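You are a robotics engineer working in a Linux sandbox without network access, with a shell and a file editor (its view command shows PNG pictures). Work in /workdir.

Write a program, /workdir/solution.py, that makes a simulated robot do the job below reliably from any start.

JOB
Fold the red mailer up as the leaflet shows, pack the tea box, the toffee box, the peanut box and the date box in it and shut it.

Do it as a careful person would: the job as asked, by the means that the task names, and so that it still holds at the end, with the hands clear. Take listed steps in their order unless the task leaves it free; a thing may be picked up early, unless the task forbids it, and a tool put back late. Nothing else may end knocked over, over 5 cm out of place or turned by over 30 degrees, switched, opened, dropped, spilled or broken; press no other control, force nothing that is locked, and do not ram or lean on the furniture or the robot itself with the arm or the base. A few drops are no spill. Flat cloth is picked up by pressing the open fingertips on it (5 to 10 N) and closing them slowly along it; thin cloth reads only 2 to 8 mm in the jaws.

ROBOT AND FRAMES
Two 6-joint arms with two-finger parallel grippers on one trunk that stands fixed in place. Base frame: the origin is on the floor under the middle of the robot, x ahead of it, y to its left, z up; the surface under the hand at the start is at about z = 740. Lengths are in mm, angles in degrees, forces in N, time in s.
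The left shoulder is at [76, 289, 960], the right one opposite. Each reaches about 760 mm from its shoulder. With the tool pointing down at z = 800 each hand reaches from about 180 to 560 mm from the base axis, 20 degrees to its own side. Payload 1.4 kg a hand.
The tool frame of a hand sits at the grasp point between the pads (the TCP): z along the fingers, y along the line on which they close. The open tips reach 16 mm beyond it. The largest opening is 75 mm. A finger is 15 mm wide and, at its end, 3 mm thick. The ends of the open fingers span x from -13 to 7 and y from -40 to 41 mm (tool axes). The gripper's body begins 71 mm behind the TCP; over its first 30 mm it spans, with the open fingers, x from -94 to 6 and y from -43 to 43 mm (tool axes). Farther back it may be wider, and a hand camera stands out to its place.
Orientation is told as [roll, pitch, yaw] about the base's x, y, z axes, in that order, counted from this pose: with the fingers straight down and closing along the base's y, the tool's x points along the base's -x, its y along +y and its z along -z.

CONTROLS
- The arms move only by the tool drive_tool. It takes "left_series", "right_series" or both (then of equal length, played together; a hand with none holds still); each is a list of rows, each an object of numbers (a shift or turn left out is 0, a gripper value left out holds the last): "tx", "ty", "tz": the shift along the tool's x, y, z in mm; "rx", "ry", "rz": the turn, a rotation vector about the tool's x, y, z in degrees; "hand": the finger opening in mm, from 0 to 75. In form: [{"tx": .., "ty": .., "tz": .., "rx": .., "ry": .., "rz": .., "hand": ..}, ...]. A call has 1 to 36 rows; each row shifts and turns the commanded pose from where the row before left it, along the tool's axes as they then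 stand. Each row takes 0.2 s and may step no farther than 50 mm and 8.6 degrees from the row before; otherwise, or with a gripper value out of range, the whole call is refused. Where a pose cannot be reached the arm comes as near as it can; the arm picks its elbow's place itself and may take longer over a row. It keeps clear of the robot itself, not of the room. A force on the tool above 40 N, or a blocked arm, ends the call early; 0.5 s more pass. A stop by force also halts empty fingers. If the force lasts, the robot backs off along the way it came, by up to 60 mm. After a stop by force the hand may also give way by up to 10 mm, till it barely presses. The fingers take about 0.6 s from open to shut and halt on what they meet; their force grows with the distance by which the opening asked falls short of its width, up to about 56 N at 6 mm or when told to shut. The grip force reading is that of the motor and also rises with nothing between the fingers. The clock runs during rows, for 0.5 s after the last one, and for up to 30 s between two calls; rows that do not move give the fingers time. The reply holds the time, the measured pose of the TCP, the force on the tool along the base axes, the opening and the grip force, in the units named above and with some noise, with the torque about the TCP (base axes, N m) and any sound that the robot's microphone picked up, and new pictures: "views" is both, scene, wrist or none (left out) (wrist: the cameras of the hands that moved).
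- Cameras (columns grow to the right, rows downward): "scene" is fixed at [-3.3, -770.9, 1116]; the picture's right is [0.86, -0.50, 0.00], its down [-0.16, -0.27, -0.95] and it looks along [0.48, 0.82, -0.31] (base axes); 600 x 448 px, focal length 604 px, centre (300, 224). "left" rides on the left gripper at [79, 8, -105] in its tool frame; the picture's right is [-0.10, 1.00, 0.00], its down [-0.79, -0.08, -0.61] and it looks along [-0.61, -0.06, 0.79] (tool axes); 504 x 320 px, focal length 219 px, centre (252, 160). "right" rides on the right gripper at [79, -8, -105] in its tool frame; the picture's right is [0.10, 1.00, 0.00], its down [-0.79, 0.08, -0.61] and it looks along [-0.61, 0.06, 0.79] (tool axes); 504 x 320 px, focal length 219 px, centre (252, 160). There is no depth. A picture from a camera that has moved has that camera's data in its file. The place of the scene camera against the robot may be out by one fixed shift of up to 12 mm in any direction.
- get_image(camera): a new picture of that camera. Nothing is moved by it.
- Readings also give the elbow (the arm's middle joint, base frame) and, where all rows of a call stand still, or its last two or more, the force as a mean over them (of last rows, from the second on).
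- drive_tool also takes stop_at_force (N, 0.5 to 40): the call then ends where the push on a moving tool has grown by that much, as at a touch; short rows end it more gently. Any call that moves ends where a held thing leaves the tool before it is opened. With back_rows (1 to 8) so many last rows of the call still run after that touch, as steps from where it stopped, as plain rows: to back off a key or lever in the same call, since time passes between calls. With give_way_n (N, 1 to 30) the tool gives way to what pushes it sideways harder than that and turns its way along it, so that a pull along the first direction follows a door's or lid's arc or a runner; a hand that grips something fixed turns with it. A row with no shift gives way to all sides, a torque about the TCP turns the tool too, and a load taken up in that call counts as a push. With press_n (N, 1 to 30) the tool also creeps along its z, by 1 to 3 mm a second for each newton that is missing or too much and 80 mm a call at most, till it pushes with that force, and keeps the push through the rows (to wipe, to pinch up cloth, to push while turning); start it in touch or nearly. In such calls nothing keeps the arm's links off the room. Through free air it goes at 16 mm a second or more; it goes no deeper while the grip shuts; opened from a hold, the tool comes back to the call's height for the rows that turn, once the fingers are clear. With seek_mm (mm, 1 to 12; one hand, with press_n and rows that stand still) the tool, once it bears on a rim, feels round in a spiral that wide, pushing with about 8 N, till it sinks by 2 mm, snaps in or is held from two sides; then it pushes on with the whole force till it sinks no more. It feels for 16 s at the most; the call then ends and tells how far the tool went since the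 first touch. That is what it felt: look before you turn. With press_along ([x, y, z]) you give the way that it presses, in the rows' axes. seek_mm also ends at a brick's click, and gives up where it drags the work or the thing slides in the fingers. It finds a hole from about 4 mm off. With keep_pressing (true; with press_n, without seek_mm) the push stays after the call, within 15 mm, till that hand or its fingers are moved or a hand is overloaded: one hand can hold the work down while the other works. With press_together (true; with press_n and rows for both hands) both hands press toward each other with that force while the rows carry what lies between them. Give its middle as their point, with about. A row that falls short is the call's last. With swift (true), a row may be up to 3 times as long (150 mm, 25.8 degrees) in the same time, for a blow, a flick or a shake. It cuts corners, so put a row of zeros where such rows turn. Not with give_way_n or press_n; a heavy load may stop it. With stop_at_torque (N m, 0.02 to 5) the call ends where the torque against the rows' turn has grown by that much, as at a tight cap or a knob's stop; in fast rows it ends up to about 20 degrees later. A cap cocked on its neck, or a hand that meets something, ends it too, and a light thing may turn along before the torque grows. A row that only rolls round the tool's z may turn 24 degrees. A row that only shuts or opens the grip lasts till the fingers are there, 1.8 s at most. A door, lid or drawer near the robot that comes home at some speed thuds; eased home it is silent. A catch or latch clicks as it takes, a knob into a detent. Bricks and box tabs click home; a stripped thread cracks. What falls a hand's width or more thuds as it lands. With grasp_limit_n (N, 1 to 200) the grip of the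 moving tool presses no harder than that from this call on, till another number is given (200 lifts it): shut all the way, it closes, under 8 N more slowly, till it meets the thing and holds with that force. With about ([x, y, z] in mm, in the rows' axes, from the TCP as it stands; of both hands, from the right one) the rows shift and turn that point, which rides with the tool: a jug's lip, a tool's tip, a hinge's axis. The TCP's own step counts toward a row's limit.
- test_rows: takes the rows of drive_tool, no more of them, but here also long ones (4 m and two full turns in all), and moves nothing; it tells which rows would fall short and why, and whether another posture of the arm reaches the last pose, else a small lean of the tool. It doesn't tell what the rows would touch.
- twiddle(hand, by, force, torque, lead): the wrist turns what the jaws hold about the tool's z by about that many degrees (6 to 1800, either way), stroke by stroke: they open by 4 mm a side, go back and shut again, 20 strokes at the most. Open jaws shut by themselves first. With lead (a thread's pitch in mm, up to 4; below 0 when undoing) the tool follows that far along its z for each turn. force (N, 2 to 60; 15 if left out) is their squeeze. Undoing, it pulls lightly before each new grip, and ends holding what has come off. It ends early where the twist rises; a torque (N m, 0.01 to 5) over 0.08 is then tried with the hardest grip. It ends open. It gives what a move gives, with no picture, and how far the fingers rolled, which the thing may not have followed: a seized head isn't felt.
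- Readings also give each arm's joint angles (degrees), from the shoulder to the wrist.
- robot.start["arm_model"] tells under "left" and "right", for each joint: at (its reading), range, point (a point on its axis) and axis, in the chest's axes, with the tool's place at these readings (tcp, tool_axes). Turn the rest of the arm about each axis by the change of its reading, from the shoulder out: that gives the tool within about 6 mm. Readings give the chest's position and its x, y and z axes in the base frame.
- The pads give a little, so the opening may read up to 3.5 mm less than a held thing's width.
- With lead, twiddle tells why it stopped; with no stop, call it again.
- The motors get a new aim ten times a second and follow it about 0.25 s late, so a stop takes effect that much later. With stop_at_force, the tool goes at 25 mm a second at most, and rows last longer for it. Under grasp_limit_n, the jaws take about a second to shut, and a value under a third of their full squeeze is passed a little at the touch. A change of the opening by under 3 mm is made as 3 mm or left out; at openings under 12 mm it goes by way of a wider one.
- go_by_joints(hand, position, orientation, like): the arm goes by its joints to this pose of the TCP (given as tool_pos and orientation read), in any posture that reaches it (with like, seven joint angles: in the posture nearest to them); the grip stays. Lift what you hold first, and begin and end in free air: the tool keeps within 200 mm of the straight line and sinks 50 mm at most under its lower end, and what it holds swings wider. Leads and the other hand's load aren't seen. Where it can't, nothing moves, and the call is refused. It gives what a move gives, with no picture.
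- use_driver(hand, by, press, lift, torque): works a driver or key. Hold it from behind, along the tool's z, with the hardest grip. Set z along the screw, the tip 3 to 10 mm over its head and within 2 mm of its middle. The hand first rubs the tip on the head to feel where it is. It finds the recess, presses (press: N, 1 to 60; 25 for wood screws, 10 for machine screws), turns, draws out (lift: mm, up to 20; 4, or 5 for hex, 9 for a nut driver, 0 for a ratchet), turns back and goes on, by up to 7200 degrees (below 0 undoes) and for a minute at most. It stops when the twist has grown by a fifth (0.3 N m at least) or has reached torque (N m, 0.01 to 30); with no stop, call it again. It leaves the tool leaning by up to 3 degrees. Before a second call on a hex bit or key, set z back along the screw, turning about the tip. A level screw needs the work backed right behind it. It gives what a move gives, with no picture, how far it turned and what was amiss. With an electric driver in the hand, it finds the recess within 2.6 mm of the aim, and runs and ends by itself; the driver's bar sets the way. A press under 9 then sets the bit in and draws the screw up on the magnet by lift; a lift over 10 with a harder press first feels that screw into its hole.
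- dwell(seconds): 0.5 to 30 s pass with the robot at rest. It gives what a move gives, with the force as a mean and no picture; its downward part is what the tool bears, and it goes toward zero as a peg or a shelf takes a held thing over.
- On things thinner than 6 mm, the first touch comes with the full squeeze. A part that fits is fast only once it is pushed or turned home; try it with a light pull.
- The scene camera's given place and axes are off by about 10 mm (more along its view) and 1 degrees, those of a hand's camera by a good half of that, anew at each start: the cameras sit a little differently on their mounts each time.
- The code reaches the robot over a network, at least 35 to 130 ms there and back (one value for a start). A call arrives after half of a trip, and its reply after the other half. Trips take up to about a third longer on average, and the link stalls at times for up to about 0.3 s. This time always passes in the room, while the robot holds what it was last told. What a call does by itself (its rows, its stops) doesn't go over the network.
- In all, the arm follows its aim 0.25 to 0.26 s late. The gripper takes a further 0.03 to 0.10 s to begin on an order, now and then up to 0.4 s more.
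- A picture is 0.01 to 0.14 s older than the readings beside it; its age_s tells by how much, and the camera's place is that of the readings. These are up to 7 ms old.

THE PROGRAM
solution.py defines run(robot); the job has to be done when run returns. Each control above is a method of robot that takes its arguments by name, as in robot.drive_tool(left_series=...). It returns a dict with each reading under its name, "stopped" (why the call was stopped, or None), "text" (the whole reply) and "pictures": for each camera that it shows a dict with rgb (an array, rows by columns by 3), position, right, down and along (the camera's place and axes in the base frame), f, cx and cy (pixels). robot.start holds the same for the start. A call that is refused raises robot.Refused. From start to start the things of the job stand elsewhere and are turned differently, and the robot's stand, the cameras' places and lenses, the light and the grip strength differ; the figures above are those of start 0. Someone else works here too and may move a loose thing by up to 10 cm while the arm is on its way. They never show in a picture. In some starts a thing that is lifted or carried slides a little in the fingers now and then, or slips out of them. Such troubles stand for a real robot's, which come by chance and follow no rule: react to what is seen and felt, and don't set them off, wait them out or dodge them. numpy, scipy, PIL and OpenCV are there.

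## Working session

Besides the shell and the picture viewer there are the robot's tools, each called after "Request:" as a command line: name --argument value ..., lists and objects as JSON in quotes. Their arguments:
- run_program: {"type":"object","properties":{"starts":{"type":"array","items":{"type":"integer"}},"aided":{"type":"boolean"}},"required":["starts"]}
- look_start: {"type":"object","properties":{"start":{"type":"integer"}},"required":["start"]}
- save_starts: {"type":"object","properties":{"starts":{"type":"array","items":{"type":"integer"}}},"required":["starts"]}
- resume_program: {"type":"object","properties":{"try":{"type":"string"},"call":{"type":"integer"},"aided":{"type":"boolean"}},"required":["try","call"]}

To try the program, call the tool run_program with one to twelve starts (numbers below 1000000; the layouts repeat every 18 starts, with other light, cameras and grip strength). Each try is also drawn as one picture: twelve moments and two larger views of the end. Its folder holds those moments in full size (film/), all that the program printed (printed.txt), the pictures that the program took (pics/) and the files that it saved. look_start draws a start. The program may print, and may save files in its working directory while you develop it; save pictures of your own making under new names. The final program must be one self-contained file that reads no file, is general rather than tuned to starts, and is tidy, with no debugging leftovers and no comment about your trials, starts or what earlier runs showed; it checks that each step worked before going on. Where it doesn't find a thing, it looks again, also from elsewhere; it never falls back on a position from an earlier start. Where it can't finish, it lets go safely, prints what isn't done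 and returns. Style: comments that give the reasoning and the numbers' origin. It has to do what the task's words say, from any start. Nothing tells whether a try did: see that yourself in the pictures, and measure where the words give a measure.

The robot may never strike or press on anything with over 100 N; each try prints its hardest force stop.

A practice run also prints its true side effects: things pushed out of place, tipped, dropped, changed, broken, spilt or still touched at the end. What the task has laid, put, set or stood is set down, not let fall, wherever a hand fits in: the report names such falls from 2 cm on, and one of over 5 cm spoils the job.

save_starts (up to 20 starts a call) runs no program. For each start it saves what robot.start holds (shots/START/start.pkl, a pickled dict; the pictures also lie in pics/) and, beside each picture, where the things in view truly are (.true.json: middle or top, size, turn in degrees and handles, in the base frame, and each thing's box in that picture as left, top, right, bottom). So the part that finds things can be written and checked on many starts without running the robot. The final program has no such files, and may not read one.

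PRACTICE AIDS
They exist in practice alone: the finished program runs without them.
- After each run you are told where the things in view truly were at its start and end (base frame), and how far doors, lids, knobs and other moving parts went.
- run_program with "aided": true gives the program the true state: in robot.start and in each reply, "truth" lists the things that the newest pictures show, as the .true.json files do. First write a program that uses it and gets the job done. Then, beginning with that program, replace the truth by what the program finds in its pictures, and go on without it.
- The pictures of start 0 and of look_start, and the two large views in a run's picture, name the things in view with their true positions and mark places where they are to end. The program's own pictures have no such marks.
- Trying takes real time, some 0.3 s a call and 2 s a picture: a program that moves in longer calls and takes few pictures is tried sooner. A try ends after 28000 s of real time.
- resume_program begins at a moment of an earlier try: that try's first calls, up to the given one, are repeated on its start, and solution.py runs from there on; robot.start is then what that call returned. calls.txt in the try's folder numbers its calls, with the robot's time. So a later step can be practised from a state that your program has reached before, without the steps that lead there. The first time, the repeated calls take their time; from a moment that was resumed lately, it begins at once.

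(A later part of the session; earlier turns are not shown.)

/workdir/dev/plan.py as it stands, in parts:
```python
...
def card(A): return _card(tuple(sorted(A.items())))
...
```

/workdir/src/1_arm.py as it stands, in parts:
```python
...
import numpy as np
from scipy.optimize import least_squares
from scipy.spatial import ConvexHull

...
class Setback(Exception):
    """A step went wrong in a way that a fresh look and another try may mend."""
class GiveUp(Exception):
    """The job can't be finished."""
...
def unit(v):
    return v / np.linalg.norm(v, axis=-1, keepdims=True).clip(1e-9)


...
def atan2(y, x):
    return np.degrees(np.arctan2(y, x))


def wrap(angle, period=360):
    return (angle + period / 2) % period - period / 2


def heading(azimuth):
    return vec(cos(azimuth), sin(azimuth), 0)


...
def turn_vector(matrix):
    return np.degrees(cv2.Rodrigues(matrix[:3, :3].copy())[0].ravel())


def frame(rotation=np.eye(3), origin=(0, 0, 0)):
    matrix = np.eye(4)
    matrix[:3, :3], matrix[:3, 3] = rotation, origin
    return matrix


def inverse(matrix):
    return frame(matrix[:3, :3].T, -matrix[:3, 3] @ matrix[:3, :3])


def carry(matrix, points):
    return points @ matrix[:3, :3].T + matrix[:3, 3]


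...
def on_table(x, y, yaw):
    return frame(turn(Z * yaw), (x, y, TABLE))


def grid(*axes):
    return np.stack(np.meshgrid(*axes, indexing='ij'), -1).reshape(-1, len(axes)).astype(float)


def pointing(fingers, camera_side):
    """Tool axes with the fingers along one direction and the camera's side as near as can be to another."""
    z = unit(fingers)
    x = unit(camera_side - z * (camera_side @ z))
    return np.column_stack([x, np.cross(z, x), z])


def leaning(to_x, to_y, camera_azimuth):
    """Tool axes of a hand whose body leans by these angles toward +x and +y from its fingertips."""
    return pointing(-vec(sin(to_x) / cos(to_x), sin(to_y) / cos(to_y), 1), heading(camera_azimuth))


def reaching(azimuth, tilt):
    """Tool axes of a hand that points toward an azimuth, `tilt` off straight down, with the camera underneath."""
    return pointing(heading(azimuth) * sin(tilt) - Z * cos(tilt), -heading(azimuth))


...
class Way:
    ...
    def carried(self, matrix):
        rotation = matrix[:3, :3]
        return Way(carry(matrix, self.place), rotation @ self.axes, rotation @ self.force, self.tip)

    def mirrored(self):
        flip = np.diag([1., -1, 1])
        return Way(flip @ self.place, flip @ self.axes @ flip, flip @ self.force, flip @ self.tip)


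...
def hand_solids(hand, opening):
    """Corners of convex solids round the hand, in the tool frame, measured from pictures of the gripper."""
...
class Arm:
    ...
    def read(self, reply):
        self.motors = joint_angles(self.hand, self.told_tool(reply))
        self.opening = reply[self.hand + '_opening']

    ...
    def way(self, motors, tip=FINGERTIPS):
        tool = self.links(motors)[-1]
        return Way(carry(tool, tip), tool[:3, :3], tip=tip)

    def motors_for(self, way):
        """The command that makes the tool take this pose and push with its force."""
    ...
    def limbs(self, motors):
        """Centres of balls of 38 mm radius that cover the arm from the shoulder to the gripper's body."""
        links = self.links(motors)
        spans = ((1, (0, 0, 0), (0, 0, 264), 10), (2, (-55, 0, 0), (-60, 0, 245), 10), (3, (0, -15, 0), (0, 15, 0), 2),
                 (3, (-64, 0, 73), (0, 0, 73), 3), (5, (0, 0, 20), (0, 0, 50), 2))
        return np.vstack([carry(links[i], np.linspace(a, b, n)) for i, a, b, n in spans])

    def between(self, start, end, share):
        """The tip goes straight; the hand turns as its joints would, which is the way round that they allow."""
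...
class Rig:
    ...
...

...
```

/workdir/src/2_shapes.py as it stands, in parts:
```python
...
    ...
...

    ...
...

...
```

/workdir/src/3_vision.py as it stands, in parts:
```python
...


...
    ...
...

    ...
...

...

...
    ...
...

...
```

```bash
        steps, aim, lead = [], self.aim, self.lead
        for share in np.arange(1, count + 1) / count:
            new = self.motors_for(self.between(self.goal, way, share)).clip(JOINT_RANGE[0] + 1, JOINT_RANGE[1] - 1)
            new_lead = np.clip(lead + 2 * (new - aim), -FRICTION_LAG, FRICTION_LAG)
            steps.append(self.step(aim + lead, new + new_lead))
            aim, lead = new, new_lead
        return steps, aim, lead


class Rig:
    """The robot: both arms, moved together along waypoints in the base frame, and the cameras."""

    def __init__(self, robot):
        self.robot, self.clicks, self.scene_error = robot, 0, np.zeros(6)
        self.arms = {hand: Arm(hand, robot.start) for hand in SIGN}

    def call(self, control, **arguments):
        reply = getattr(self.robot, control)(**arguments)
        self.clicks += 'click' in str(reply.get('heard'))
        for arm in self.arms.values():
            arm.read(reply)
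        return reply

    def move(self, paths=None, grips=None, mm=40, degrees=6.5, wait=0, **options):
        """Both hands pass their n-th waypoints together, at most `mm` and `degrees` a row; then `wait` still rows."""
        def size(steps, shift, angle):
            return max(max(np.linalg.norm(s[:3]) / shift, np.linalg.norm(s[3:]) / angle) for s in steps)

        grips = grips or {}
        paths = {**{hand: [self.arms[hand].goal] for hand in grips}, **(paths or {})}
        steps = {hand: [] for hand in paths}
        for leg in range(max(map(len, paths.values()))):
            ways = {self.arms[hand]: path[min(leg, len(path) - 1)] for hand, path in paths.items()}
            count = 1 + int(size([arm.step(arm.aim, arm.motors_for(way)) for arm, way in ways.items()], mm, degrees))
            while True:
                plans = {arm: arm.steps_to(way, count) for arm, way in ways.items()}
                excess = max(size(plan[0], 49, 8.4) for plan in plans.values())     # just under drive_tool's limits
                if excess <= 1:
                    break
                if count > 150:
                    raise Setback('no smooth way for the arm')
                count = 1 + int(count * excess)
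            for arm, (new, arm.aim, arm.lead) in plans.items():
                arm.goal = ways[arm]
                steps[arm.hand] += new
        series = {hand + '_series': [dict(zip(('tx', 'ty', 'tz', 'rx', 'ry', 'rz'), map(float, step)),
                                          **({'hand': float(grips[hand])} if hand in grips else {}))
                                     for step in steps[hand] + [np.zeros(6)] * wait] for hand in paths}
        for first in range(0, max(map(len, series.values())), 36):
            try:
                reply = self.call('drive_tool', **{k: rows[first:first + 36] for k, rows in series.items()}, **options)
                trouble = reply['stopped'] or next((key for key in reply if 'out of reach' in key), None)
            except self.robot.Refused as refusal:
                trouble = f'refused: {refusal}'
            if trouble:
                for hand in paths:
                    self.arms[hand].rest_at(self.arms[hand].motors)
                raise Setback(trouble)

    def dwell(self, seconds):
        self.call('dwell', seconds=seconds)

    def find_commands(self):
        """Rows are relative, and a stop leaves the command unknown. In free air it is the mean of the readings after
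        coming to rest from two opposite sides."""
        readings = []
        for side in (1, -1):
            series = {}
            for hand, arm in self.arms.items():
                path = [arm.aim + arm.lead + side * off for off in (0, 1.5, 1.5, .8, .3, 0, 0)]
                series[hand + '_series'] = [dict(zip(('tx', 'ty', 'tz', 'rx', 'ry', 'rz'), map(float, arm.step(a, b))))
                                            for a, b in zip(path, path[1:])]
            self.call('drive_tool', **series)
            readings.append([arm.motors for arm in self.arms.values()])
        for arm, motors in zip(self.arms.values(), np.mean(readings, 0)):
            arm.rest_at(motors)

    def pictures(self, *cameras):
        return [Picture(self, name, self.robot.get_image(camera=name)['pictures'][name])
                for name in cameras or ('scene', 'left', 'right')]


E
cat > 2_shapes.py <<'E'
# ---------------------------------------------------------------------------------------------------------- things

class Thing:
    """Flat plates of one colour, joined by hinges, that rest on the table.

    plates: name -> (parent, point on the hinge, hinge axis, outline), all as the plates lie when unfolded.
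    colour: (hue, its tolerance, least and most saturation).
    """

    def __init__(self, name, plates, thickness, colour):
        self.name, self.plates, self.thickness, self.colour = name, plates, thickness, colour
        self.pose = np.zeros(3)                                 # x, y, yaw
        self.lift = 0                                           # height of what it rests on, over the table
        self.angles = {name: 0.0 for name in list(plates)[1:]}
        self.moves = np.eye(len(plates), dtype=bool)            # [i, j]: plate j goes along when plate i is turned
        self.chart = np.full((1200, 1200), -1, np.int16)        # the plate at each half millimetre
        outlines = [np.array(plate[3], float) for plate in plates.values()]
        for index, (parent, *_) in enumerate(plates.values()):
            if parent:
                self.moves[:, index] |= self.moves[:, self.index(parent)]
            cv2.fillPoly(self.chart, [np.int32((outlines[index][:, ::-1] * 2 + 600).round())], index)
        rim = [(*point, *unit(b - a), index) for index, outline in enumerate(outlines)
               for a, b in zip(outline, np.roll(outline, -1, 0))
               for point in np.linspace(a, b, 2 * int(np.linalg.norm(b - a) / 4) + 1)[1::2]]
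        rim = np.array(rim)
        self.rim, self.rim_plate = np.c_[rim[:, :2], 0 * rim[:, 0]], rim[:, 4].astype(int)
        self.rim_way = np.c_[rim[:, 2:4], 0 * rim[:, 0]]
        spots = [(*point, thickness / 2, index) for index, outline in enumerate(outlines)
                 for point in grid(*(np.linspace(a + 2, b - 2, 2 + int((b - a) / 16))
                                     for a, b in zip(outline.min(0), outline.max(0))))
                 if self.plate_at(point) == index]
        self.spots, self.spot_plate = np.array(spots)[:, :3], np.array(spots)[:, 3].astype(int)

    def index(self, plate):
        return list(self.plates).index(plate)

    def plate_at(self, points):
        cells = np.clip(points[..., :2] * 2 + 600.5, 0, 1199).astype(int)
        return self.chart[cells[..., 0], cells[..., 1]]

    @property
    def base(self):
        return on_table(*self.pose) @ frame(origin=Z * self.lift)

    def frames(self):
        """For each plate, the motion from its unfolded place to where it is now."""
        frames = {}
        for name, (parent, point, axis, _) in self.plates.items():
            frames[name] = self.base if not parent else frames[parent] @ about(
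                vec(*point, self.thickness / 2), vec(*axis, 0) * self.angles[name])
        return np.array(list(frames.values()))

    @staticmethod
    def place(frames, plates, points):
        return np.einsum('nij,nj->ni', frames[plates, :3, :3], points) + frames[plates, :3, 3]

    def surface(self):
        """Points all over the thing, in the base frame."""
        points = np.vstack([self.spots, self.rim + Z * self.thickness])
        return self.place(self.frames(), np.r_[self.spot_plate, self.rim_plate], points)

    def depth(self, frames, eye, rays):
        """How far along each ray from the eye the nearest plate lies."""
        eyes = np.einsum('pi,pij->pj', eye - frames[:, :3, 3], frames[:, :3, :3])[:, None]
        rays = rays @ frames[:, :3, :3]
        nearest = np.full(rays.shape[1], np.inf)
        for layer in np.linspace(0, self.thickness, 2 + int(self.thickness / 4)):
            far = (layer - eyes[..., 2]) / (rays[..., 2] + 1e-12)
            hit = self.plate_at(eyes[..., :2] + far[..., None] * rays[..., :2]) == np.arange(len(frames))[:, None]
            nearest = np.minimum(nearest, np.where(hit & (far > 0), far, np.inf).min(0))
        return nearest


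def make_mailer():
    """The blank as measured from rectified pictures: origin in the middle of its floor, x toward the lid, y left.
    A positive angle lifts a plate off the table."""
    def both(half):
        return half + [(x, -y) for x, y in half[::-1]]

    plates = {
        'floor': (None, None, None, both([(-51.5, 93.25), (51.5, 93.25)])),
        'front': ('floor', (-51.5, 0), (0, 1), both([(-101.8, 1), (-104.6, 7), (-111.8, 10), (-111.8, 90), (-51.5, 90)])),
        'back': ('floor', (51.5, 0), (0, -1), both([(51.5, 90), (112.4, 90)])),
        'lid': ('back', (112.4, 0), (0, -1), both([(112.4, 82), (212, 82)])),
        'tuck': ('lid', (212, 0), (0, -1), both([(212, 76), (248, 76), (257, 73), (263.5, 67), (266.6, 58)]))}
    ear = [(55, 90), (55, 131), (59, 135), (95, 135), (109.7, 110), (110.3, 90)]
    wing = [(113, 82), (117, 93), (122.5, 102), (131.5, 112), (143.5, 122), (157, 132), (186.5, 132), (204, 82)]
    for side, s in SIGN.items():
        for name, parent, outline in (
                ('front ear', 'front', [(-x, y) for x, y in ear]), ('back ear', 'back', ear), ('wing', 'lid', wing),
                ('outer', 'floor', [(-53, 93.25), (-53, 154.4), (53, 154.4), (53, 93.25)]),
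                ('ridge', side + ' outer', [(-49.3, 154.4), (-49, 161.1), (49, 161.1), (49.3, 154.4)]),
                ('inner', side + ' ridge', [(-49, 161.1), (-46, 218), (46, 218), (49, 161.1)])):
            plates[f'{side} {name}'] = (parent, (0, s * outline[0][1]), (s, 0), [(x, s * y) for x, y in outline])
    return Thing('mailer', plates, 3, (1, 11, .42, 1))


BOX_LENGTH, BOX_WIDTH, BOX_HEIGHT = 60, 36, 18
# Hues and saturations that cover the boxes' lit and shaded faces under differing light.
BOX_COLOURS = {'tea box': (137, 35, .16, 1), 'toffee box': (341, 14, .19, .52),
               'peanut box': (40, 11, .33, 1), 'date box': (298, 24, .19, 1)}


def make_box(name):
    outline = np.array([(-1, -1), (1, -1), (1, 1), (-1, 1)]) * (BOX_WIDTH / 2, BOX_LENGTH / 2)
    return Thing(name, {'box': (None, None, None, outline)}, BOX_HEIGHT, BOX_COLOURS[name])


E
cat > 3_vision.py <<'E'
# ---------------------------------------------------------------------------------------------------------- seeing

FOCUS = vec(0, 0, 220)                          # a camera's own small error is a turn about this point, and a shift
PLAY = vec(.17, .17, .17, .9, .9, .9)           # its spread: what play in the joints leaves after calibration
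OPEN_TIPS = np.array([(-2, -38.7, 16), (-2, 38.7, 16)])     # the open fingers' ends as their own camera sees them


def told_camera(data):
    axes = np.column_stack([data['right'], data['down'], data['along']])
    return frame(pointing(axes[:, 2], axes[:, 0]), data['position'])


def sample(image, pixels):
    """Bilinear lookup at an array of (column, row); 0 outside the picture."""
    flat = np.float32(pixels).reshape(-1, 2)
    rows = np.resize(flat, (len(flat) // 1000 + 1, 1000, 2))    # remap takes no very long rows
    values = cv2.remap(image, rows, None, cv2.INTER_LINEAR)
    return values.reshape(-1, *image.shape[2:])[:len(flat)].reshape(*pixels.shape[:-1], *image.shape[2:])


class Picture:
    """A picture, its camera's calibrated place, and where the robot hides the view."""

    def __init__(self, rig, name, data):
        self.rig, self.name, self.told = rig, name, told_camera(data)
        self.focal, self.centre = data['f'], vec(data['cx'], data['cy']) - .5
        self.rgb = np.float32(data['rgb'])
        self.hsv = cv2.cvtColor(cv2.GaussianBlur(self.rgb, (0, 0), .7) / 255, cv2.COLOR_RGB2HSV)
        self.slip, self.masks = np.zeros(6), {}
        if name in SIGN:
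            self.motors = joint_angles(name, self.told @ inverse(rig.arms[name].mount))
        self.mounted = self.place_for(rig.arms[name].error if name in SIGN else rig.scene_error)
        self.clear = self.clear_view()

    def place_for(self, error):
        if self.name not in SIGN:
            return self.told @ frame(turn(error[:3]), error[3:])
        arm = self.rig.arms[self.name]
        return arm.links(self.motors, error)[-1] @ arm.camera_mount(error)

    @property
    def camera(self):
        return self.mounted @ about(FOCUS, self.slip[:3], self.slip[3:])

    def project(self, points, camera=None):
        seen = carry(inverse(self.camera if camera is None else camera), points)
        return seen[..., :2] / seen[..., 2:].clip(5) * self.focal + self.centre

    def rays(self, pixels):
        return unit(np.c_[(pixels - self.centre) / self.focal, np.ones(len(pixels))]) @ self.camera[:3, :3].T

    def clear_view(self):
        """1 where neither the arms' model nor anything dark grey (grippers, trunk) is in the way."""
        value, grey = self.hsv[..., 2], self.hsv[..., 1] < .2
        hidden = cv2.morphologyEx(np.uint8(grey & (value < .3)), cv2.MORPH_OPEN, np.ones((7, 7)))
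        view = inverse(self.camera)
        for arm in self.rig.arms.values():
            solids = hand_solids(arm.hand, round(arm.opening))
            for solid in solids[:-2] if arm.hand == self.name else solids:
                corners = carry(arm.links(arm.motors)[-1], solid)
                if carry(view, corners)[:, 2].min() > 10:
                    cv2.fillConvexPoly(hidden, cv2.convexHull(np.int32(self.project(corners))), 1)
            balls = arm.limbs(arm.motors)
            for ball, seen in zip(balls, carry(view, balls)):
                if seen[2] > 70:
                    cv2.circle(hidden, np.int32(self.project(ball)).tolist(), int(38 * self.focal / seen[2]), 1, -1)
        hidden[[0, -1]] = hidden[:, [0, -1]] = 1
        return np.float32(1 - cv2.dilate(hidden, np.ones((9, 9))))

    def mask(self, colour):
        """Two channels: whether a pixel has this colour, and how much of it there is (linear in the light)."""
        if colour not in self.masks:
            hue, tolerance, least, most = colour
            saturation = self.hsv[..., 1]
            mask = (abs(wrap(self.hsv[..., 0] - hue)) < tolerance) & (saturation > least) & (saturation <= most)
            mask = cv2.morphologyEx(np.float32(mask), cv2.MORPH_CLOSE, np.ones((3, 3)))     # over creases and print
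            mask = cv2.morphologyEx(mask, cv2.MORPH_OPEN, np.ones((3, 3)))                  # less colour fringes
            self.masks[colour] = np.dstack([mask, self.rgb @ np.float32(cos(hue - vec(0, 120, 240)))])
        return self.masks[colour]

    def evidence(self, colour):
        """1 where the colour is, -1 where it plainly isn't, 0 where the robot is in the way."""
        mask = self.mask(colour)[..., 0]
        return mask - (1 - mask) * self.clear


def search(thing, pictures, reach, step):
    """Move the thing, within `reach` of its pose, to where most of it lies on its colour. Returns that share."""
    spots = carry(inverse(thing.base), thing.place(thing.frames(), thing.spot_plate, thing.spots))
    spots = spots[::1 + len(spots) // 200]
    maps = [cv2.GaussianBlur(picture.evidence(thing.colour), (0, 0), 1.5) for picture in pictures]
    reach, step = vec(*reach), vec(*step)
    for _ in range(4):
        xs, ys, yaws = (at + s * np.arange(-(r // s), r // s + 1) for at, r, s in zip(thing.pose, reach, step))
        shifts, best = grid(xs, ys, [TABLE + thing.lift]), -np.inf
        for yaw in yaws:
            points = shifts[:, None] + spots @ turn(yaw * Z).T
            scores = sum(sample(image, picture.project(points)).mean(1) for picture, image in zip(pictures, maps))
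            if scores.max() > best:
                best, thing.pose = scores.max(), vec(*shifts[scores.argmax(), :2], yaw)
        reach, step = step * 1.01, step / 2
    return best


def outline_matches(thing, picture, reach):
    """Pair points of the model's silhouette with the colour's border, up to `reach` pixels across the outline.
    Returns their plates, unfolded places, outward normals and matched pixels, and how many points were in view."""
    frames, plates = thing.frames(), np.tile(thing.rim_plate, 2)
    low, high, ahead = (picture.project(thing.place(frames, plates, np.tile(thing.rim + shift, (2, 1))))
                        for shift in (0, Z * thing.thickness, thing.rim_way))
    normals = unit(ahead - low)[:, ::-1] * (1, -1) * np.repeat([1, -1], len(thing.rim))[:, None]
    upper = ((high - low) * normals).sum(1) > 0                 # which face of the plate makes the outline there
    pixels = np.where(upper[:, None], high, low)
    keep = np.flatnonzero((sample(picture.clear, pixels + 2 * normals) > .99)
                          & (np.linalg.norm(ahead - low, axis=1) > .15))
    keep = keep[np.isinf(thing.depth(frames, picture.camera[:3, 3], picture.rays((pixels + 2.5 * normals)[keep])))]
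    offsets = np.arange(-reach - 3, reach + 3.1, .5)
    lines = pixels[keep, None] + offsets[:, None] * normals[keep, None]
    inside, amount = np.moveaxis(sample(picture.mask(thing.colour), lines), -1, 0)
    fall = amount[:, 3:-7] - amount[:, 7:-3]                    # over 2 px, at the offsets from -reach - 0.5 on
    border = (inside[:, :-12] + inside[:, 3:-9] > .7) & (inside[:, 12:] < .5) & (sample(picture.clear, lines[:, 12:]) > .5)
    peaks = fall[:, 1:-1] * border * (fall[:, 1:-1] >= np.maximum(fall[:, :-2], fall[:, 2:]))
    at = (peaks / (1 + (offsets[6:-6] / reach) ** 2)).argmax(1)
    rows = np.flatnonzero(peaks[np.arange(len(at)), at] > 6)    # well over the grain
    before, peak, after = (fall[rows, at[rows] + k] for k in range(3))
    offset = offsets[at[rows] + 6] + (after - before) / (4 * (2 * peak - before - after) + 1e-6)
    found = keep[rows]
    points = np.tile(thing.rim, (2, 1))[found] + upper[found, None] * Z * thing.thickness
    return plates[found], points, normals[found], pixels[found] + offset[:, None] * normals[found], len(keep)


def fit(thing, pictures, reaches, pose=(15, 15, 8), hinges=3, play=PLAY):
    """Fit pose, hinge angles and each camera's slip to the outline (robust Gauss-Newton). The keyword arguments
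    tell how far each may be from what is now believed. Returns the share of the outline that is where it should be."""
    names, own = list(thing.angles), 3 + len(thing.angles)
    prior = np.r_[thing.pose, list(thing.angles.values()), np.ravel([picture.slip for picture in pictures])]
    stiffness = np.r_[pose, np.broadcast_to(hinges, len(names)), np.tile(play, len(pictures))].clip(1e-3) ** -2.
    state = prior
    for reach in reaches:
        matches = [outline_matches(thing, picture, reach) for picture in pictures]
        for _ in range(3):
            frames, agreeing = thing.frames(), 0
            normal, slope = np.diag(stiffness), stiffness * (state - prior)
            for n, (picture, (plates, unfolded, normals, targets, _)) in enumerate(zip(pictures, matches)):
                points, camera = thing.place(frames, plates, unfolded), picture.camera
                seen = carry(inverse(camera), points)
                miss = ((picture.project(points) - targets) * normals).sum(1)
                gain = np.c_[normals, -(normals * seen[:, :2]).sum(1) / seen[:, 2]] * picture.focal / seen[:, 2:]
                rows = np.zeros((len(miss), len(state)))
                rows[:, own + 6 * n:own + 6 * n + 6] = -np.c_[np.radians(np.cross(seen - FOCUS, gain)), gain]
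                gain = gain @ camera[:3, :3].T                  # pixels of miss per mm that a point moves
                rows[:, :3] = np.c_[gain[:, :2], np.radians(np.cross(points - frames[0, :3, 3], gain)[:, 2])]
                for k, name in enumerate(names, 1):
                    _, point, axis, _ = thing.plates[name]
                    lever = points - carry(frames[k], vec(*point, thing.thickness / 2))
                    swing = np.cross(frames[k, :3, :2] @ axis, lever)
                    rows[:, 2 + k] = np.radians((swing * gain).sum(1)) * thing.moves[k, plates]
                weights = .5 / (1 + (miss / max(.7, reach / 4)) ** 2)
                normal += rows.T @ (rows * weights[:, None])
                slope += rows.T @ (weights * miss)
                agreeing += (abs(miss) < 1.5).sum()
            state = state - np.linalg.solve(normal, slope)
            thing.pose, thing.angles = state[:3], dict(zip(names, state[3:own]))
            for n, picture in enumerate(pictures):
                part = slice(own + 6 * n, own + 6 * n + 6)
                picture.slip, picture.doubt = state[part], np.linalg.inv(normal[part, part])
    return agreeing / max(sum(match[4] for match in matches), 12)


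def fingertips_in(picture):
    """Pixels of the ends of the fully open fingers, None where one doesn't stand out from what is behind it."""
    mount, found = picture.rig.arms[picture.name].mount, []
    for tip in OPEN_TIPS:
        end = picture.project(tip, mount)
        along = unit(end - picture.project(tip - 20 * Z, mount))
        steps = np.arange(-28, 28, .25)
        pixels = end + steps[:, None, None] * along + steps[:, None] * (along[1], -along[0])
        value = sample(picture.rgb[..., 0].copy(), pixels)     # red: alike for the table and the card
        dark, bright = np.percentile(value[:60], 4), np.median(value[150:])
        shape = cv2.morphologyEx(np.uint8(value < (dark + bright) / 2), cv2.MORPH_OPEN, np.ones((9, 9)))
        count, labels, stats, _ = cv2.connectedComponentsWithStats(shape)
        found.append(None)
        if count > 1 and bright > 1.7 * dark:
            rows, columns = np.nonzero(labels == 1 + stats[1:, cv2.CC_STAT_AREA].argmax())
            if rows.min() == 0 and 40 < rows.max() < 200:
                found[-1] = pixels[rows.max(), int(columns[rows > rows.max() - 10].mean() + .5)]
    return found


def calibrate(rig, blank, pictures):
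    """Fit the errors of both arms and of the scene camera, and the blank's pose, to pictures of the flat blank."""
    believed, sights = blank.pose, []
    for picture in pictures:
        picture.slip = np.zeros(6)
        search(blank, [picture], (60, 60, 12), (12, 12, 4))
        if fit(blank, [picture], (20, 12, 7, 4, 2), pose=(0, 0, 0), hinges=0, play=PLAY * 30) > .6:
            whiten = np.linalg.cholesky(np.linalg.inv(picture.doubt + np.diag(PLAY ** 2))).T
            sights.append((picture, inverse(blank.base) @ picture.camera, whiten))
        blank.pose = believed
    names = [picture.name for picture, _, _ in sights]
    if min(names.count('left'), names.count('right')) < 2:
        raise Setback("the hands' cameras didn't make out the flat blank")
    tips = {}                                                   # they tie each camera to its own fingers
    for hand in SIGN:
        for finger, pixels in enumerate(zip(*[fingertips_in(p) for p in pictures if p.name == hand])):
            pixels = [pixel for pixel in pixels if pixel is not None]
            if len(pixels) > 2:
                tips[hand, finger] = np.median(pixels, 0)

    def errors(x):
        return {'left': ARM_ERROR + x[:21] * ARM_SPREAD, 'right': ARM_ERROR + x[21:42] * ARM_SPREAD,
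                'scene': x[42:48] * SCENE_SPREAD}

    def misses(x):
        error, base, result = errors(x), on_table(*(believed + x[48:])), [x[:48]]
        for picture, camera, whiten in sights:
            slip = inverse(picture.place_for(error[picture.name])) @ base @ camera
            result.append(whiten @ np.r_[turn_vector(slip), carry(slip, FOCUS) - FOCUS])
        for (hand, finger), pixel in tips.items():
            mount = rig.arms[hand].camera_mount(error[hand])
            result.append((sights[names.index(hand)][0].project(OPEN_TIPS[finger], mount) - pixel) / .6)
        return np.concatenate(result)

    best = least_squares(misses, np.zeros(51), max_nfev=4).x
    best = least_squares(misses, best, loss='soft_l1', f_scale=2, max_nfev=6)
    blank.pose, rig.scene_error = believed + best.x[48:], errors(best.x)['scene']
    for hand, arm in rig.arms.items():
        arm.error = errors(best.x)[hand]
        arm.goal = arm.way(arm.aim)
    for picture in pictures:
        picture.slip, picture.mounted = np.zeros(6), picture.place_for(errors(best.x)[picture.name])
    return np.sqrt(np.mean(best.fun[48:] ** 2))


E
cd .. && cat > tmp/v1.py <<'E'
import sys,pickle,time,glob
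exec(''.join(open(f).read() for f in sorted(glob.glob('src/[123]_*.py'))))
np.set_printoptions(precision=1,suppress=True,linewidth=200)
cal=pickle.load(open('tmp/cal.pkl','rb'))
class R: pass
for n in (17,0,2,9,12,14):
    L=pickle.load(open(f'runs/045_start{n}/cal.pkl','rb')); r=R(); r.start=L[0]['r']; B=cal[n][0]; res=[]
    for sub in (slice(5,None),slice(5,None,3),slice(6,None,3)):
        rig=Rig(r); m=make_mailer(); P=[Picture(rig,'scene',r.start['pictures']['scene'])]; t=time.time()
        m.pose=vec(430,0,0); s=search(m,P,(200,320,180),(20,20,10)); t1=time.time()-t; p0=m.pose
        for h in SIGN:
            for e in [e for e in L[1:] if e['h']==h and h in e['r'].get('pictures',{})][sub]:
                for a in rig.arms.values(): a.read(e['r'])
                P.append(Picture(rig,h,e['r']['pictures'][h])); P[-1].op=e['op']
        f0=globals().setdefault('f0',fingertips_in); fingertips_in=(lambda p:f0(p) if p.op==75 and sub.step else [None,None])
        t=time.time(); q=calibrate(rig,m,P)
        if not sub.step:
            print(n,'search',round(s,2),p0,m.pose,'true',B[:2,3],round(atan2(B[1,0],B[0,0]),1),round(t1,1))
            Q={h:[rig.arms[h].motors_for(Way((x,y*SIGN[h],0),leaning(0,25*SIGN[h],az*SIGN[h])).carried(on_table(*m.pose[:2],0))) for x,y,az in ((-100,0,90),(0,100,180))] for h in SIGN}
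            for h in SIGN:
                T=[f0(p) for p in P if p.name==h and p.op==75]; p=[p for p in P if p.name==h][0]
                for k in (0,1):
                    t_=np.array([x[k] for x in T if x[k] is not None]); print('   tip',h,len(t_),len(T),np.median(t_,0)-p.project(OPEN_TIPS[k],rig.arms[h].camera_mount(rig.arms[h].error)),t_.std(0),end='')
                print()
        res.append(np.ravel([carry(inverse(m.base),rig.arms[h].way(q_).place) for h in SIGN for q_ in Q[h]]))
        print('  rms',round(q,2),round(time.time()-t,1),res[-1]-res[0] if sub.step else '')
E
OMP_NUM_THREADS=1 python3 tmp/v1.py
```

```text
17 search 0.84 [410.   52.5  -1.2] [411.   50.5   0.2] true [432.4  24.6] -0.2 0.3
   tip left 7 7 [-1.1 -9. ] [0.1 0.1]   tip left 7 7 [  1.6 -10. ] [0.1 0.1]
   tip right 10 10 [-1.  -9.7] [0.2 0.2]   tip right 10 10 [ 2.7 -9. ] [0.3 0.1]
  rms 0.92 5.1 
  rms 1.47 1.9 [-0.1 -0.7 -4.7 -1.1 -2.8 -4.  -0.3 -1.7 -2.9 -1.   0.3 -2.7]
  rms 1.25 1.6 [-1.9  0.6  1.5 -1.7  0.6  1.1  0.4 -1.  -4.1 -1.1  0.6 -3.9]
0 search 0.82 [420.  -37.5 -26.2] [439.7 -34.1 -26.6] true [434.3 -32.7] -26.4 0.2
   tip left 10 10 [-2.1 -9.4] [0.2 0.1]   tip left 10 10 [ 0.5 -9.7] [0.3 0.5]
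   tip right 11 11 [-0.7 -6.6] [0.1 0.2]   tip right 11 11 [ 3.1 -5.6] [0.2 0.1]
  rms 0.95 4.9 
  rms 1.32 1.9 [-1.9  0.2 -2.1 -1.1 -2.4 -2.4 -0.4 -0.7 -2.6 -1.5  0.2 -2.8]
  rms 1.0 1.8 [ 0.6  0.4 -5.  -0.4  0.8 -6.3  0.5  0.9  1.8  1.1 -0.1  0.5]
2 search 0.85 [440.  -50.    3.8] [456.  -38.8   4.7] true [454.7 -42.2] 4.6 0.2
   tip left 9 9 [-3.8 -9.9] [0.1 0.2]   tip left 9 9 [  0.  -10.8] [0.2 0.1]
   tip right 12 12 [-0.1 -8. ] [0.3 0.1]   tip right 12 12 [ 3.7 -6.3] [0.3 0.1]
  rms 0.85 5.8 
  rms 1.59 2.0 [-0.2 -0.7 -4.  -1.  -3.  -3.4  0.2 -1.5 -4.8  0.5  0.6 -4.3]
  rms 1.23 1.9 [-0.5 -0.1 -3.7 -0.6 -2.5 -0.7 -0.8  0.4  2.  -1.4  0.2  1.1]
9 search 0.76 [367.5  20.   -5. ] [367.9  18.3  -7.3] true [378.4 -15.9] -8.8 0.2
   tip left 13 13 [-3.7 -8.8] [0.1 0.1]   tip left 13 13 [ -1.1 -10.2] [0.2 0.2]
   tip right 13 13 [-1.9 -9. ] [0.6 0.2]   tip right 12 13 [ 2.4 -8.6] [0.1 0.1]
  rms 0.91 5.4 
  rms 1.61 2.0 [-3.  -1.8 -1.4 -4.4 -2.2 -1.3 -1.8 -1.9 -4.8 -1.9 -1.2 -3.8]
  rms 1.56 1.8 [-2.9  1.9 -2.2 -3.6 -0.6 -1.8  0.4 -1.6 -2.5 -2.5 -0.7 -2.6]
12 search 0.93 [470.  -85.   26.2] [458.8 -69.9  24.8] true [470.7 -69.3] 25.5 0.2
   tip left 15 15 [-4.  -7.6] [3.  5.2]   tip left 15 15 [ 2.5 -9.4] [0.2 1.5]
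   tip right 13 13 [  1.9 -11.8] [0.2 0.1]   tip right 13 13 [  1.8 -11.3] [0.1 0.1]
  rms 1.01 4.6 
  rms 1.8 2.0 [ 0.1 -0.5 -3.6 -1.5 -0.7 -3.7 -1.6 -0.8 -5.7 -1.2  0.6 -4. ]
  rms 1.2 1.7 [-2.6  0.1 -3.5 -3.4  0.8 -3.2 -1.2 -1.6 -0.5 -0.8 -1.7 -0.4]
14 search 0.93 [357.5 -55.    2.5] [356.8 -51.5   0.3] true [355.6  -8.9] 1.6 0.2
   tip left 12 12 [-3.2 -8.3] [0.1 0.1]   tip left 12 12 [-0.7 -9.3] [0.2 0.1]
   tip right 12 12 [ -0.1 -10.5] [0.1 0.1]   tip right 12 12 [ 4.  -9.7] [0.1 0.1]
  rms 0.91 5.7 
  rms 1.51 1.9 [-1.1 -1.7 -3.  -3.4 -2.7 -2.4  0.2  0.9 -5.8 -2.4  2.1 -4.8]
  rms 1.6 1.8 [-2.2  1.2 -3.5 -3.4 -0.9 -2.6 -0.6 -2.5 -2.9 -2.5 -0.2 -3. ]
```

```bash
cd /workdir && python3 - <<'E'
s=open('src/3_vision.py').read()
s=s.replace("[(-2, -38.7, 16), (-2, 38.7, 16)])     #","[(5.5, -38.7, 16), (5.5, 38.7, 16)])   #")
a=s.index("    best = least_squares(misses, np.zeros(51)")
s=s[:a]+'''    x = np.zeros(51)
    for tolerance in (100, 30, 8, 3, 3):                        # Gauss-Newton, ever less trusting of outliers
        miss = misses(x)
        slopes = np.array([misses(x + nudge) - miss for nudge in np.eye(len(x)) / 100]).T * 100
        weights = np.r_[np.ones(48), (1 + (miss[48:] / tolerance) ** 2) ** -.5]
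        x = x - np.linalg.lstsq(slopes * weights[:, None], miss * weights, rcond=None)[0]
    blank.pose, rig.scene_error = believed + x[48:], errors(x)['scene']
    for hand, arm in rig.arms.items():
        arm.error = errors(x)[hand]
        arm.goal = arm.way(arm.aim)
    for picture in pictures:
        picture.slip, picture.mounted = np.zeros(6), picture.place_for(errors(x)[picture.name])
    return np.sqrt(np.mean(misses(x)[48:] ** 2))


'''
open('src/3_vision.py','w').write(s)
s=open('src/1_arm.py').read().replace("from scipy.optimize import least_squares\n",""); open('src/1_arm.py','w').write(s)
E
OMP_NUM_THREADS=1 python3 tmp/v1.py | grep -v tip
```

```text
17 search 0.84 [410.   52.5  -1.2] [433.9  21.3  -0.5] true [432.4  24.6] -0.2 0.2
  rms 0.85 4.0 
  rms 0.75 1.5 [ 0.6 -0.2 -0.4  0.3 -0.2 -0.9 -0.3  0.4 -0.4 -0.   0.2 -0.3]
  rms 0.76 1.3 [-1.9  0.6  1.3 -1.7  0.7  0.9 -0.2  0.4  0.9 -0.5  0.7  0.5]
0 search 0.82 [420.  -37.5 -26.2] [439.6 -34.  -26.6] true [434.3 -32.7] -26.4 0.2
  rms 0.95 3.9 
  rms 0.85 1.4 [ 0.5 -0.6  0.7  0.5 -1.9  0.6 -0.4  0.7  2.8 -1.1  1.   2.3]
  rms 0.69 1.4 [ 1.2  1.9  0.2  1.2  2.5 -0.4  0.5  0.9  1.6  1.1 -0.1  0.3]
2 search 0.85 [440.  -50.    3.8] [455.2 -38.9   4.7] true [454.7 -42.2] 4.6 0.2
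  rms 0.85 4.5 
  rms 0.78 1.7 [ 0.  -0.5 -0.7  0.1 -1.1 -1.  -0.5  0.1  1.   0.1  0.4  0.6]
  rms 0.73 1.5 [ 0.6  1.5  0.1  0.9  0.1  1.1 -0.8  0.5  1.9 -1.4  0.2  1. ]
9 search 0.76 [367.5  20.   -5. ] [378.2 -15.9  -9.2] true [378.4 -15.9] -8.8 0.2
  rms 0.87 4.6 
  rms 0.79 1.8 [-0.7 -0.2 -0.2 -0.1 -0.9 -0.1  0.3 -1.1 -0.5  1.4 -0.6  0.4]
  rms 0.7 1.5 [ 0.2  0.4 -0.9  0.8  0.1 -0.7  0.7 -1.   0.5  0.4 -1.2  0.4]
12 search 0.93 [470.  -85.   26.2] [458.9 -70.   24.8] true [470.7 -69.3] 25.5 0.2
  rms 1.01 4.2 
  rms 1.09 1.6 [ 0.1  1.4  1.5 -0.2  1.7  1.   2.5  0.9 -3.2  1.1  1.  -2.5]
  rms 0.69 1.5 [-0.6  1.4  1.4 -0.3  1.8  1.3 -1.2 -1.6 -0.2 -0.9 -1.6 -0.2]
14 search 0.93 [357.5 -55.    2.5] [353.4 -15.9   1.1] true [355.6  -8.9] 1.6 0.2
  rms 0.88 4.5 
  rms 0.74 1.6 [ 0.5 -1.4 -0.2  0.5 -1.1 -0.4 -0.1 -0.   0.   0.   0.1  0.4]
  rms 0.87 1.5 [-1.   0.2  0.3 -0.8 -0.1  0.2  0.2 -1.2  1.1  0.1 -0.8  0.9]
```

```bash
cd /workdir/src && python3 - <<'E'
s=open('3_vision.py').read()
a=s.index("def fingertips_in")
s=s[:a]+'''def scan(thing, pictures, name, angles):
    """Set a hinge to the angle at which its plates' edges lie best on edges in the pictures. This also works for
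    red before red, where there is no silhouette."""
    moving = thing.moves[thing.index(name)]
    rim, spots, scores = moving[thing.rim_plate], moving[thing.spot_plate], []
    evidence = [picture.evidence(thing.colour) for picture in pictures]
    shades = [np.log(cv2.GaussianBlur(picture.rgb[..., 0], (0, 0), .7) + 25) for picture in pictures]
    for angle in angles:
        thing.angles[name] = angle
        frames, score = thing.frames(), 0
        points, ahead = (thing.place(frames, thing.rim_plate[rim], thing.rim[rim] + Z * thing.thickness / 2 + shift)
                         for shift in (0, thing.rim_way[rim]))
        inner = thing.place(frames, thing.spot_plate[spots], thing.spots[spots])
        for picture, colour, shade in zip(pictures, evidence, shades):
            eye, pixels = picture.camera[:3, 3], picture.project(points)
            along = picture.project(ahead) - pixels
            visible = thing.depth(frames, eye, unit(points - eye)) > np.linalg.norm(points - eye, axis=1) - 6
            across = sample(shade, pixels[:, None] + np.arange(-3, 4)[:, None] * (unit(along)[:, None, ::-1] * (1, -1)))
            contrast = abs(across[:, 2:] - across[:, :-2]).max(1)
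            weights = visible * sample(picture.clear, pixels) * np.linalg.norm(along, axis=1).clip(0, 1.2)
            score += weights @ np.log(contrast.clip(.04, .2) / .08)
            score += 2 * sample(colour, picture.project(inner)).clip(-1, 0).sum()
        scores.append(score)
    thing.angles[name] = angles[np.argmax(scores)]


'''+s[a:]
open('3_vision.py','w').write(s)
E
cat > 4_bench.py <<'E'
# ------------------------------------------------------------------------------------------------------- the bench

WORK_POSE = vec(410, 0, 0)                      # where both arms reach every crease with joint travel to spare
BLANK_MIDDLE = vec(36, 0, 3)                    # centre of the smallest circle round the blank
# Poses are written for the right hand in the mailer's frame, and mirrored for the left.
HOME = Way((-10, -175, 205), leaning(0, -5, -90))               # clear of the raised lid, with all the mailer in view
# Views of the blank that turn each wrist joint about as widely as the folds will.
TOUR = [Way(view[:3], leaning(*view[3:])) for view in (
    (0, -160, 90, 0, -3, -90), (110, -160, 110, -10, -25, -65), (-10, -130, 120, -10, -38, -85),
    (0, -170, 130, 15, -15, -125), (-60, -110, 110, -28, -5, 180), (0, -120, 90, 5, -38, 165),
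    (-40, -140, 70, 0, 5, 160), (-20, -150, 150, -5, -10, -160))]


class Side:
    """One hand at work and the other holding. Plans are written as if the right hand worked, on the right side."""

    def __init__(self, bench, hand):
        self.bench, self.rig, self.mailer, self.hand, self.other = bench, bench.rig, bench.mailer, hand, OTHER[hand]

    def in_base(self, way):
        return (way if self.hand == 'right' else way.mirrored()).carried(self.mailer.base)

    def move(self, work=None, hold=None, grip=None, hold_grip=None, **options):
        paths = {hand: [self.in_base(way) for way in (path if isinstance(path, list) else [path])]
                 for hand, path in ((self.hand, work), (self.other, hold)) if path}
        grips = {hand: opening for hand, opening in ((self.hand, grip), (self.other, hold_grip)) if opening is not None}
        self.rig.move(paths, grips, **options)

    def tip(self):
        """Where the working tip has got to."""
        arm = self.rig.arms[self.hand]
        return carry(inverse(self.mailer.base), arm.way(arm.motors, arm.goal.tip).place) * (1, -SIGN[self.hand], 1)

    def plate(self, name):
        return name if name in self.mailer.plates else f'{self.hand} {name}'.replace('_', ' ')

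    def angle(self, name):
        return self.mailer.angles[self.plate(name)]

    def expect(self, **hinges):
        """Note for the next look where hinges should now be, as (usual, least, most)."""
        for name, (usual, *span) in hinges.items():
            self.mailer.angles[self.plate(name)], self.bench.unsure[self.plate(name)] = usual, span


class Bench:
    """The robot and what it knows of the table."""

    def __init__(self, robot):
        self.rig, self.mailer, self.boxes = Rig(robot), make_mailer(), [make_box(name) for name in BOX_COLOURS]
        self.mailer.pose, self.unsure = WORK_POSE, {}

    def both(self, *ways, base=None, opening=75, **options):
        """Both hands along mirrored waypoints."""
        base = on_table(*self.mailer.pose.clip((370, -120, -10), (440, 120, 10))) if base is None else base
        self.rig.move({'right': [way.carried(base) for way in ways],
                       'left': [way.mirrored().carried(base) for way in ways]}, dict.fromkeys(SIGN, opening), **options)

    def withdraw(self):
        """From wherever a step broke off: stop pushing, let go, draw the fingers out along their length, go home."""
        for hand, arm in self.rig.arms.items():
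            here = arm.way(arm.motors)
            out = here.by(*(-50 * here.axes[:, 2]))
            try:
                self.rig.move({hand: [here]}, {hand: min(arm.opening + 12, 75)}, wait=2)
                self.rig.move({hand: [out, out.by(y=40 * SIGN[hand], z=max(TABLE + 150 - out.place[2], 0))]}, mm=25)
            except Setback as setback:
                print(f'The {hand} hand is hindered on its way out: {setback}')
        self.both(HOME)
        self.rig.find_commands()

    def look(self, *cameras):
        """Update the mailer's pose and hinges. If it isn't where it was left, search as far as it may be moved."""
        mailer = self.mailer
        pose, angles = mailer.pose, dict(mailer.angles)
        pictures = self.rig.pictures(*cameras)
        for reach in (None, (130, 130, 30), (200, 300, 180)):
            mailer.pose, mailer.angles = pose, dict(angles)
            for picture in pictures:
                picture.slip = np.zeros(6)
            if reach:
                search(mailer, pictures, reach, (16, 16, 10))
            fit(mailer, pictures, (12, 7, 4), hinges=[20 if name in self.unsure else 1 for name in angles])
            for name, (least, most) in self.unsure.items():
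                scan(mailer, pictures, name, np.arange(least, most + 1, 3.))
            self.support = fit(mailer, pictures, (6, 3, 2))
            if self.support > .55:
                self.unsure = {}
                return pictures
        mailer.pose, mailer.angles = pose, angles
        raise Setback("the mailer isn't seen as expected")

    def survey(self, views):
        """Find the flat blank, and calibrate on it from these views. Returns the pictures."""
        for hands in (HOME, HOME.by(-40, -120, 60)):            # the second time with the hands elsewhere
            self.both(hands)
            pictures = self.rig.pictures()
            self.mailer.pose = WORK_POSE
            if any(search(self.mailer, [picture], (200, 320, 180), (20, 20, 10)) > .55 for picture in pictures):
                break
        else:
            raise Setback("the flat mailer isn't in view")
        middle = carry(self.mailer.base, BLANK_MIDDLE)
        base = on_table(np.clip(middle[0] - BLANK_MIDDLE[0], 380, 420), np.clip(middle[1], -100, 100), 0)
        for view in views:
            self.both(view, base=base, wait=1)
            pictures += self.rig.pictures('left', 'right')
        self.both(HOME, base=base)
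        pictures += self.rig.pictures('scene')
        self.misfit = calibrate(self.rig, self.mailer, pictures)
        if self.misfit > 2.5:                                   # about 1 if nothing has moved meanwhile
            raise Setback("the views of the blank don't agree")
        return pictures

    def slide_blank(self):
        """One stroke toward the work pose. Two fingertips, 200 mm apart, press the blank and carry it along: their
        friction on the card (about 1) beats the card's on the table (about 0.4)."""
        middle, goal = carry(self.mailer.base, BLANK_MIDDLE), carry(on_table(*WORK_POSE), BLANK_MIDDLE)
        wanted = wrap(WORK_POSE[2] - self.mailer.pose[2])
        strokes = np.ceil(abs(wanted) / 70 + 1e-9)              # farther, and the hands would be one behind the other
        yaw = wanted / strokes
        pivot = goal - X * min(abs(wanted), 22)                 # turn a little nearer, clear of the leaflet
        stops = [(middle, -yaw / 2)] + [(pivot, yaw * share) for share in np.linspace(-.5, .5, 2 + int(abs(yaw) / 8))]
        stops += [(goal, yaw / 2)] * (strokes == 1)
        paths = {}
        for hand, s in SIGN.items():
            places = np.array([centre + 100 * s * heading(90 + angle) for centre, angle in stops])
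            outward = places - (60, 300 * s, 0)
            ways = [Way(place, reaching(atan2(out[1], out[0]), np.interp(np.hypot(*out[:2]), (330, 620), (12, 42))))
                    for place, out in zip(places, outward)]
            paths[hand] = [way.by(force=2.6 * unit(b.place - a.place) - 6 * Z)
                           for a, b in zip(ways, ways[1:]) if np.linalg.norm(b.place - a.place) > 1 for way in (a, b)]
        self.rig.move({hand: [path[0].by(z=70), path[0].by(z=10)] for hand, path in paths.items()}, dict.fromkeys(SIGN, 0))
        self.rig.move({hand: [path[0].by(z=-2), path[0].by(force=-6 * Z), *path] for hand, path in paths.items()}, mm=10)
        self.rig.move({hand: [path[-1].by(force=-3 * Z), path[-1].by(z=5), path[-1].by(z=70)]
                       for hand, path in paths.items()})
        self.mailer.pose = np.r_[stops[-1][0][:2] - BLANK_MIDDLE[0] * heading(self.mailer.pose[2] + yaw)[:2],
                                 wrap(self.mailer.pose[2] + yaw)]
        self.both(HOME)


E
cat > 5_boxes.py <<'E'
# ------------------------------------------------------------------------------------------------- the small boxes

# Two rows of two on the tray's floor, 6 mm or more apart and clear of where the lid's wings and tuck go down. The jaws
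# close across a box's length, and the hand leans to pass between the front wall and the raised lid: (place, grasp).
SLOTS = [(vec(x, y, 3), Way((along, 0, 6), reaching(0, tilt)))
         for x, along, tilt in ((25, -8, 38), (-18, 4, 23)) for y in (33, -33)]
TURNS = [frame(turn(angle * Z)) for angle in (0, 180, 90, -90)]
GRASPS = [Way((tilt / 10, 0, 6), reaching(0, tilt)).carried(turned)
          for tilt in (10, 22, 0, 32, -12, 40, 46) for turned in TURNS]
ASIDE = 325                                     # boxes farther than this to the side are clear of the folding hands


@lru_cache(None)
def hand_faces(hand):
    """Planes of the open hand's solids, and where each solid's planes begin."""
    faces = [ConvexHull(solid).equations for solid in hand_solids(hand, 75)]
    return np.vstack(faces), np.cumsum([0] + [len(planes) for planes in faces[:-1]])


class Packer:
    """Finds, picks and places the small boxes."""

    def __init__(self, bench):
        self.bench, self.rig, self.mailer, self.boxes = bench, bench.rig, bench.mailer, bench.boxes
        self.table_middle = self.mailer.pose[1]

    def seen(self, box, pictures, reach):
        """Look for the box within reach of where it was; its pose changes only if it is found."""
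        before = box.pose
        for picture in pictures:
            picture.slip = np.zeros(6)
        found = search(box, pictures, (reach, reach, 0), (12, 12, 1)) > .3
        if found:
            search(box, pictures, (12, 12, 90), (4, 4, 10))
            found = fit(box, pictures, (6, 4, 2), play=PLAY * 2) > .5 and 200 < box.pose[0] < 800
        if not found:
            box.pose = before
        return found

    def find(self, box, pictures=None):
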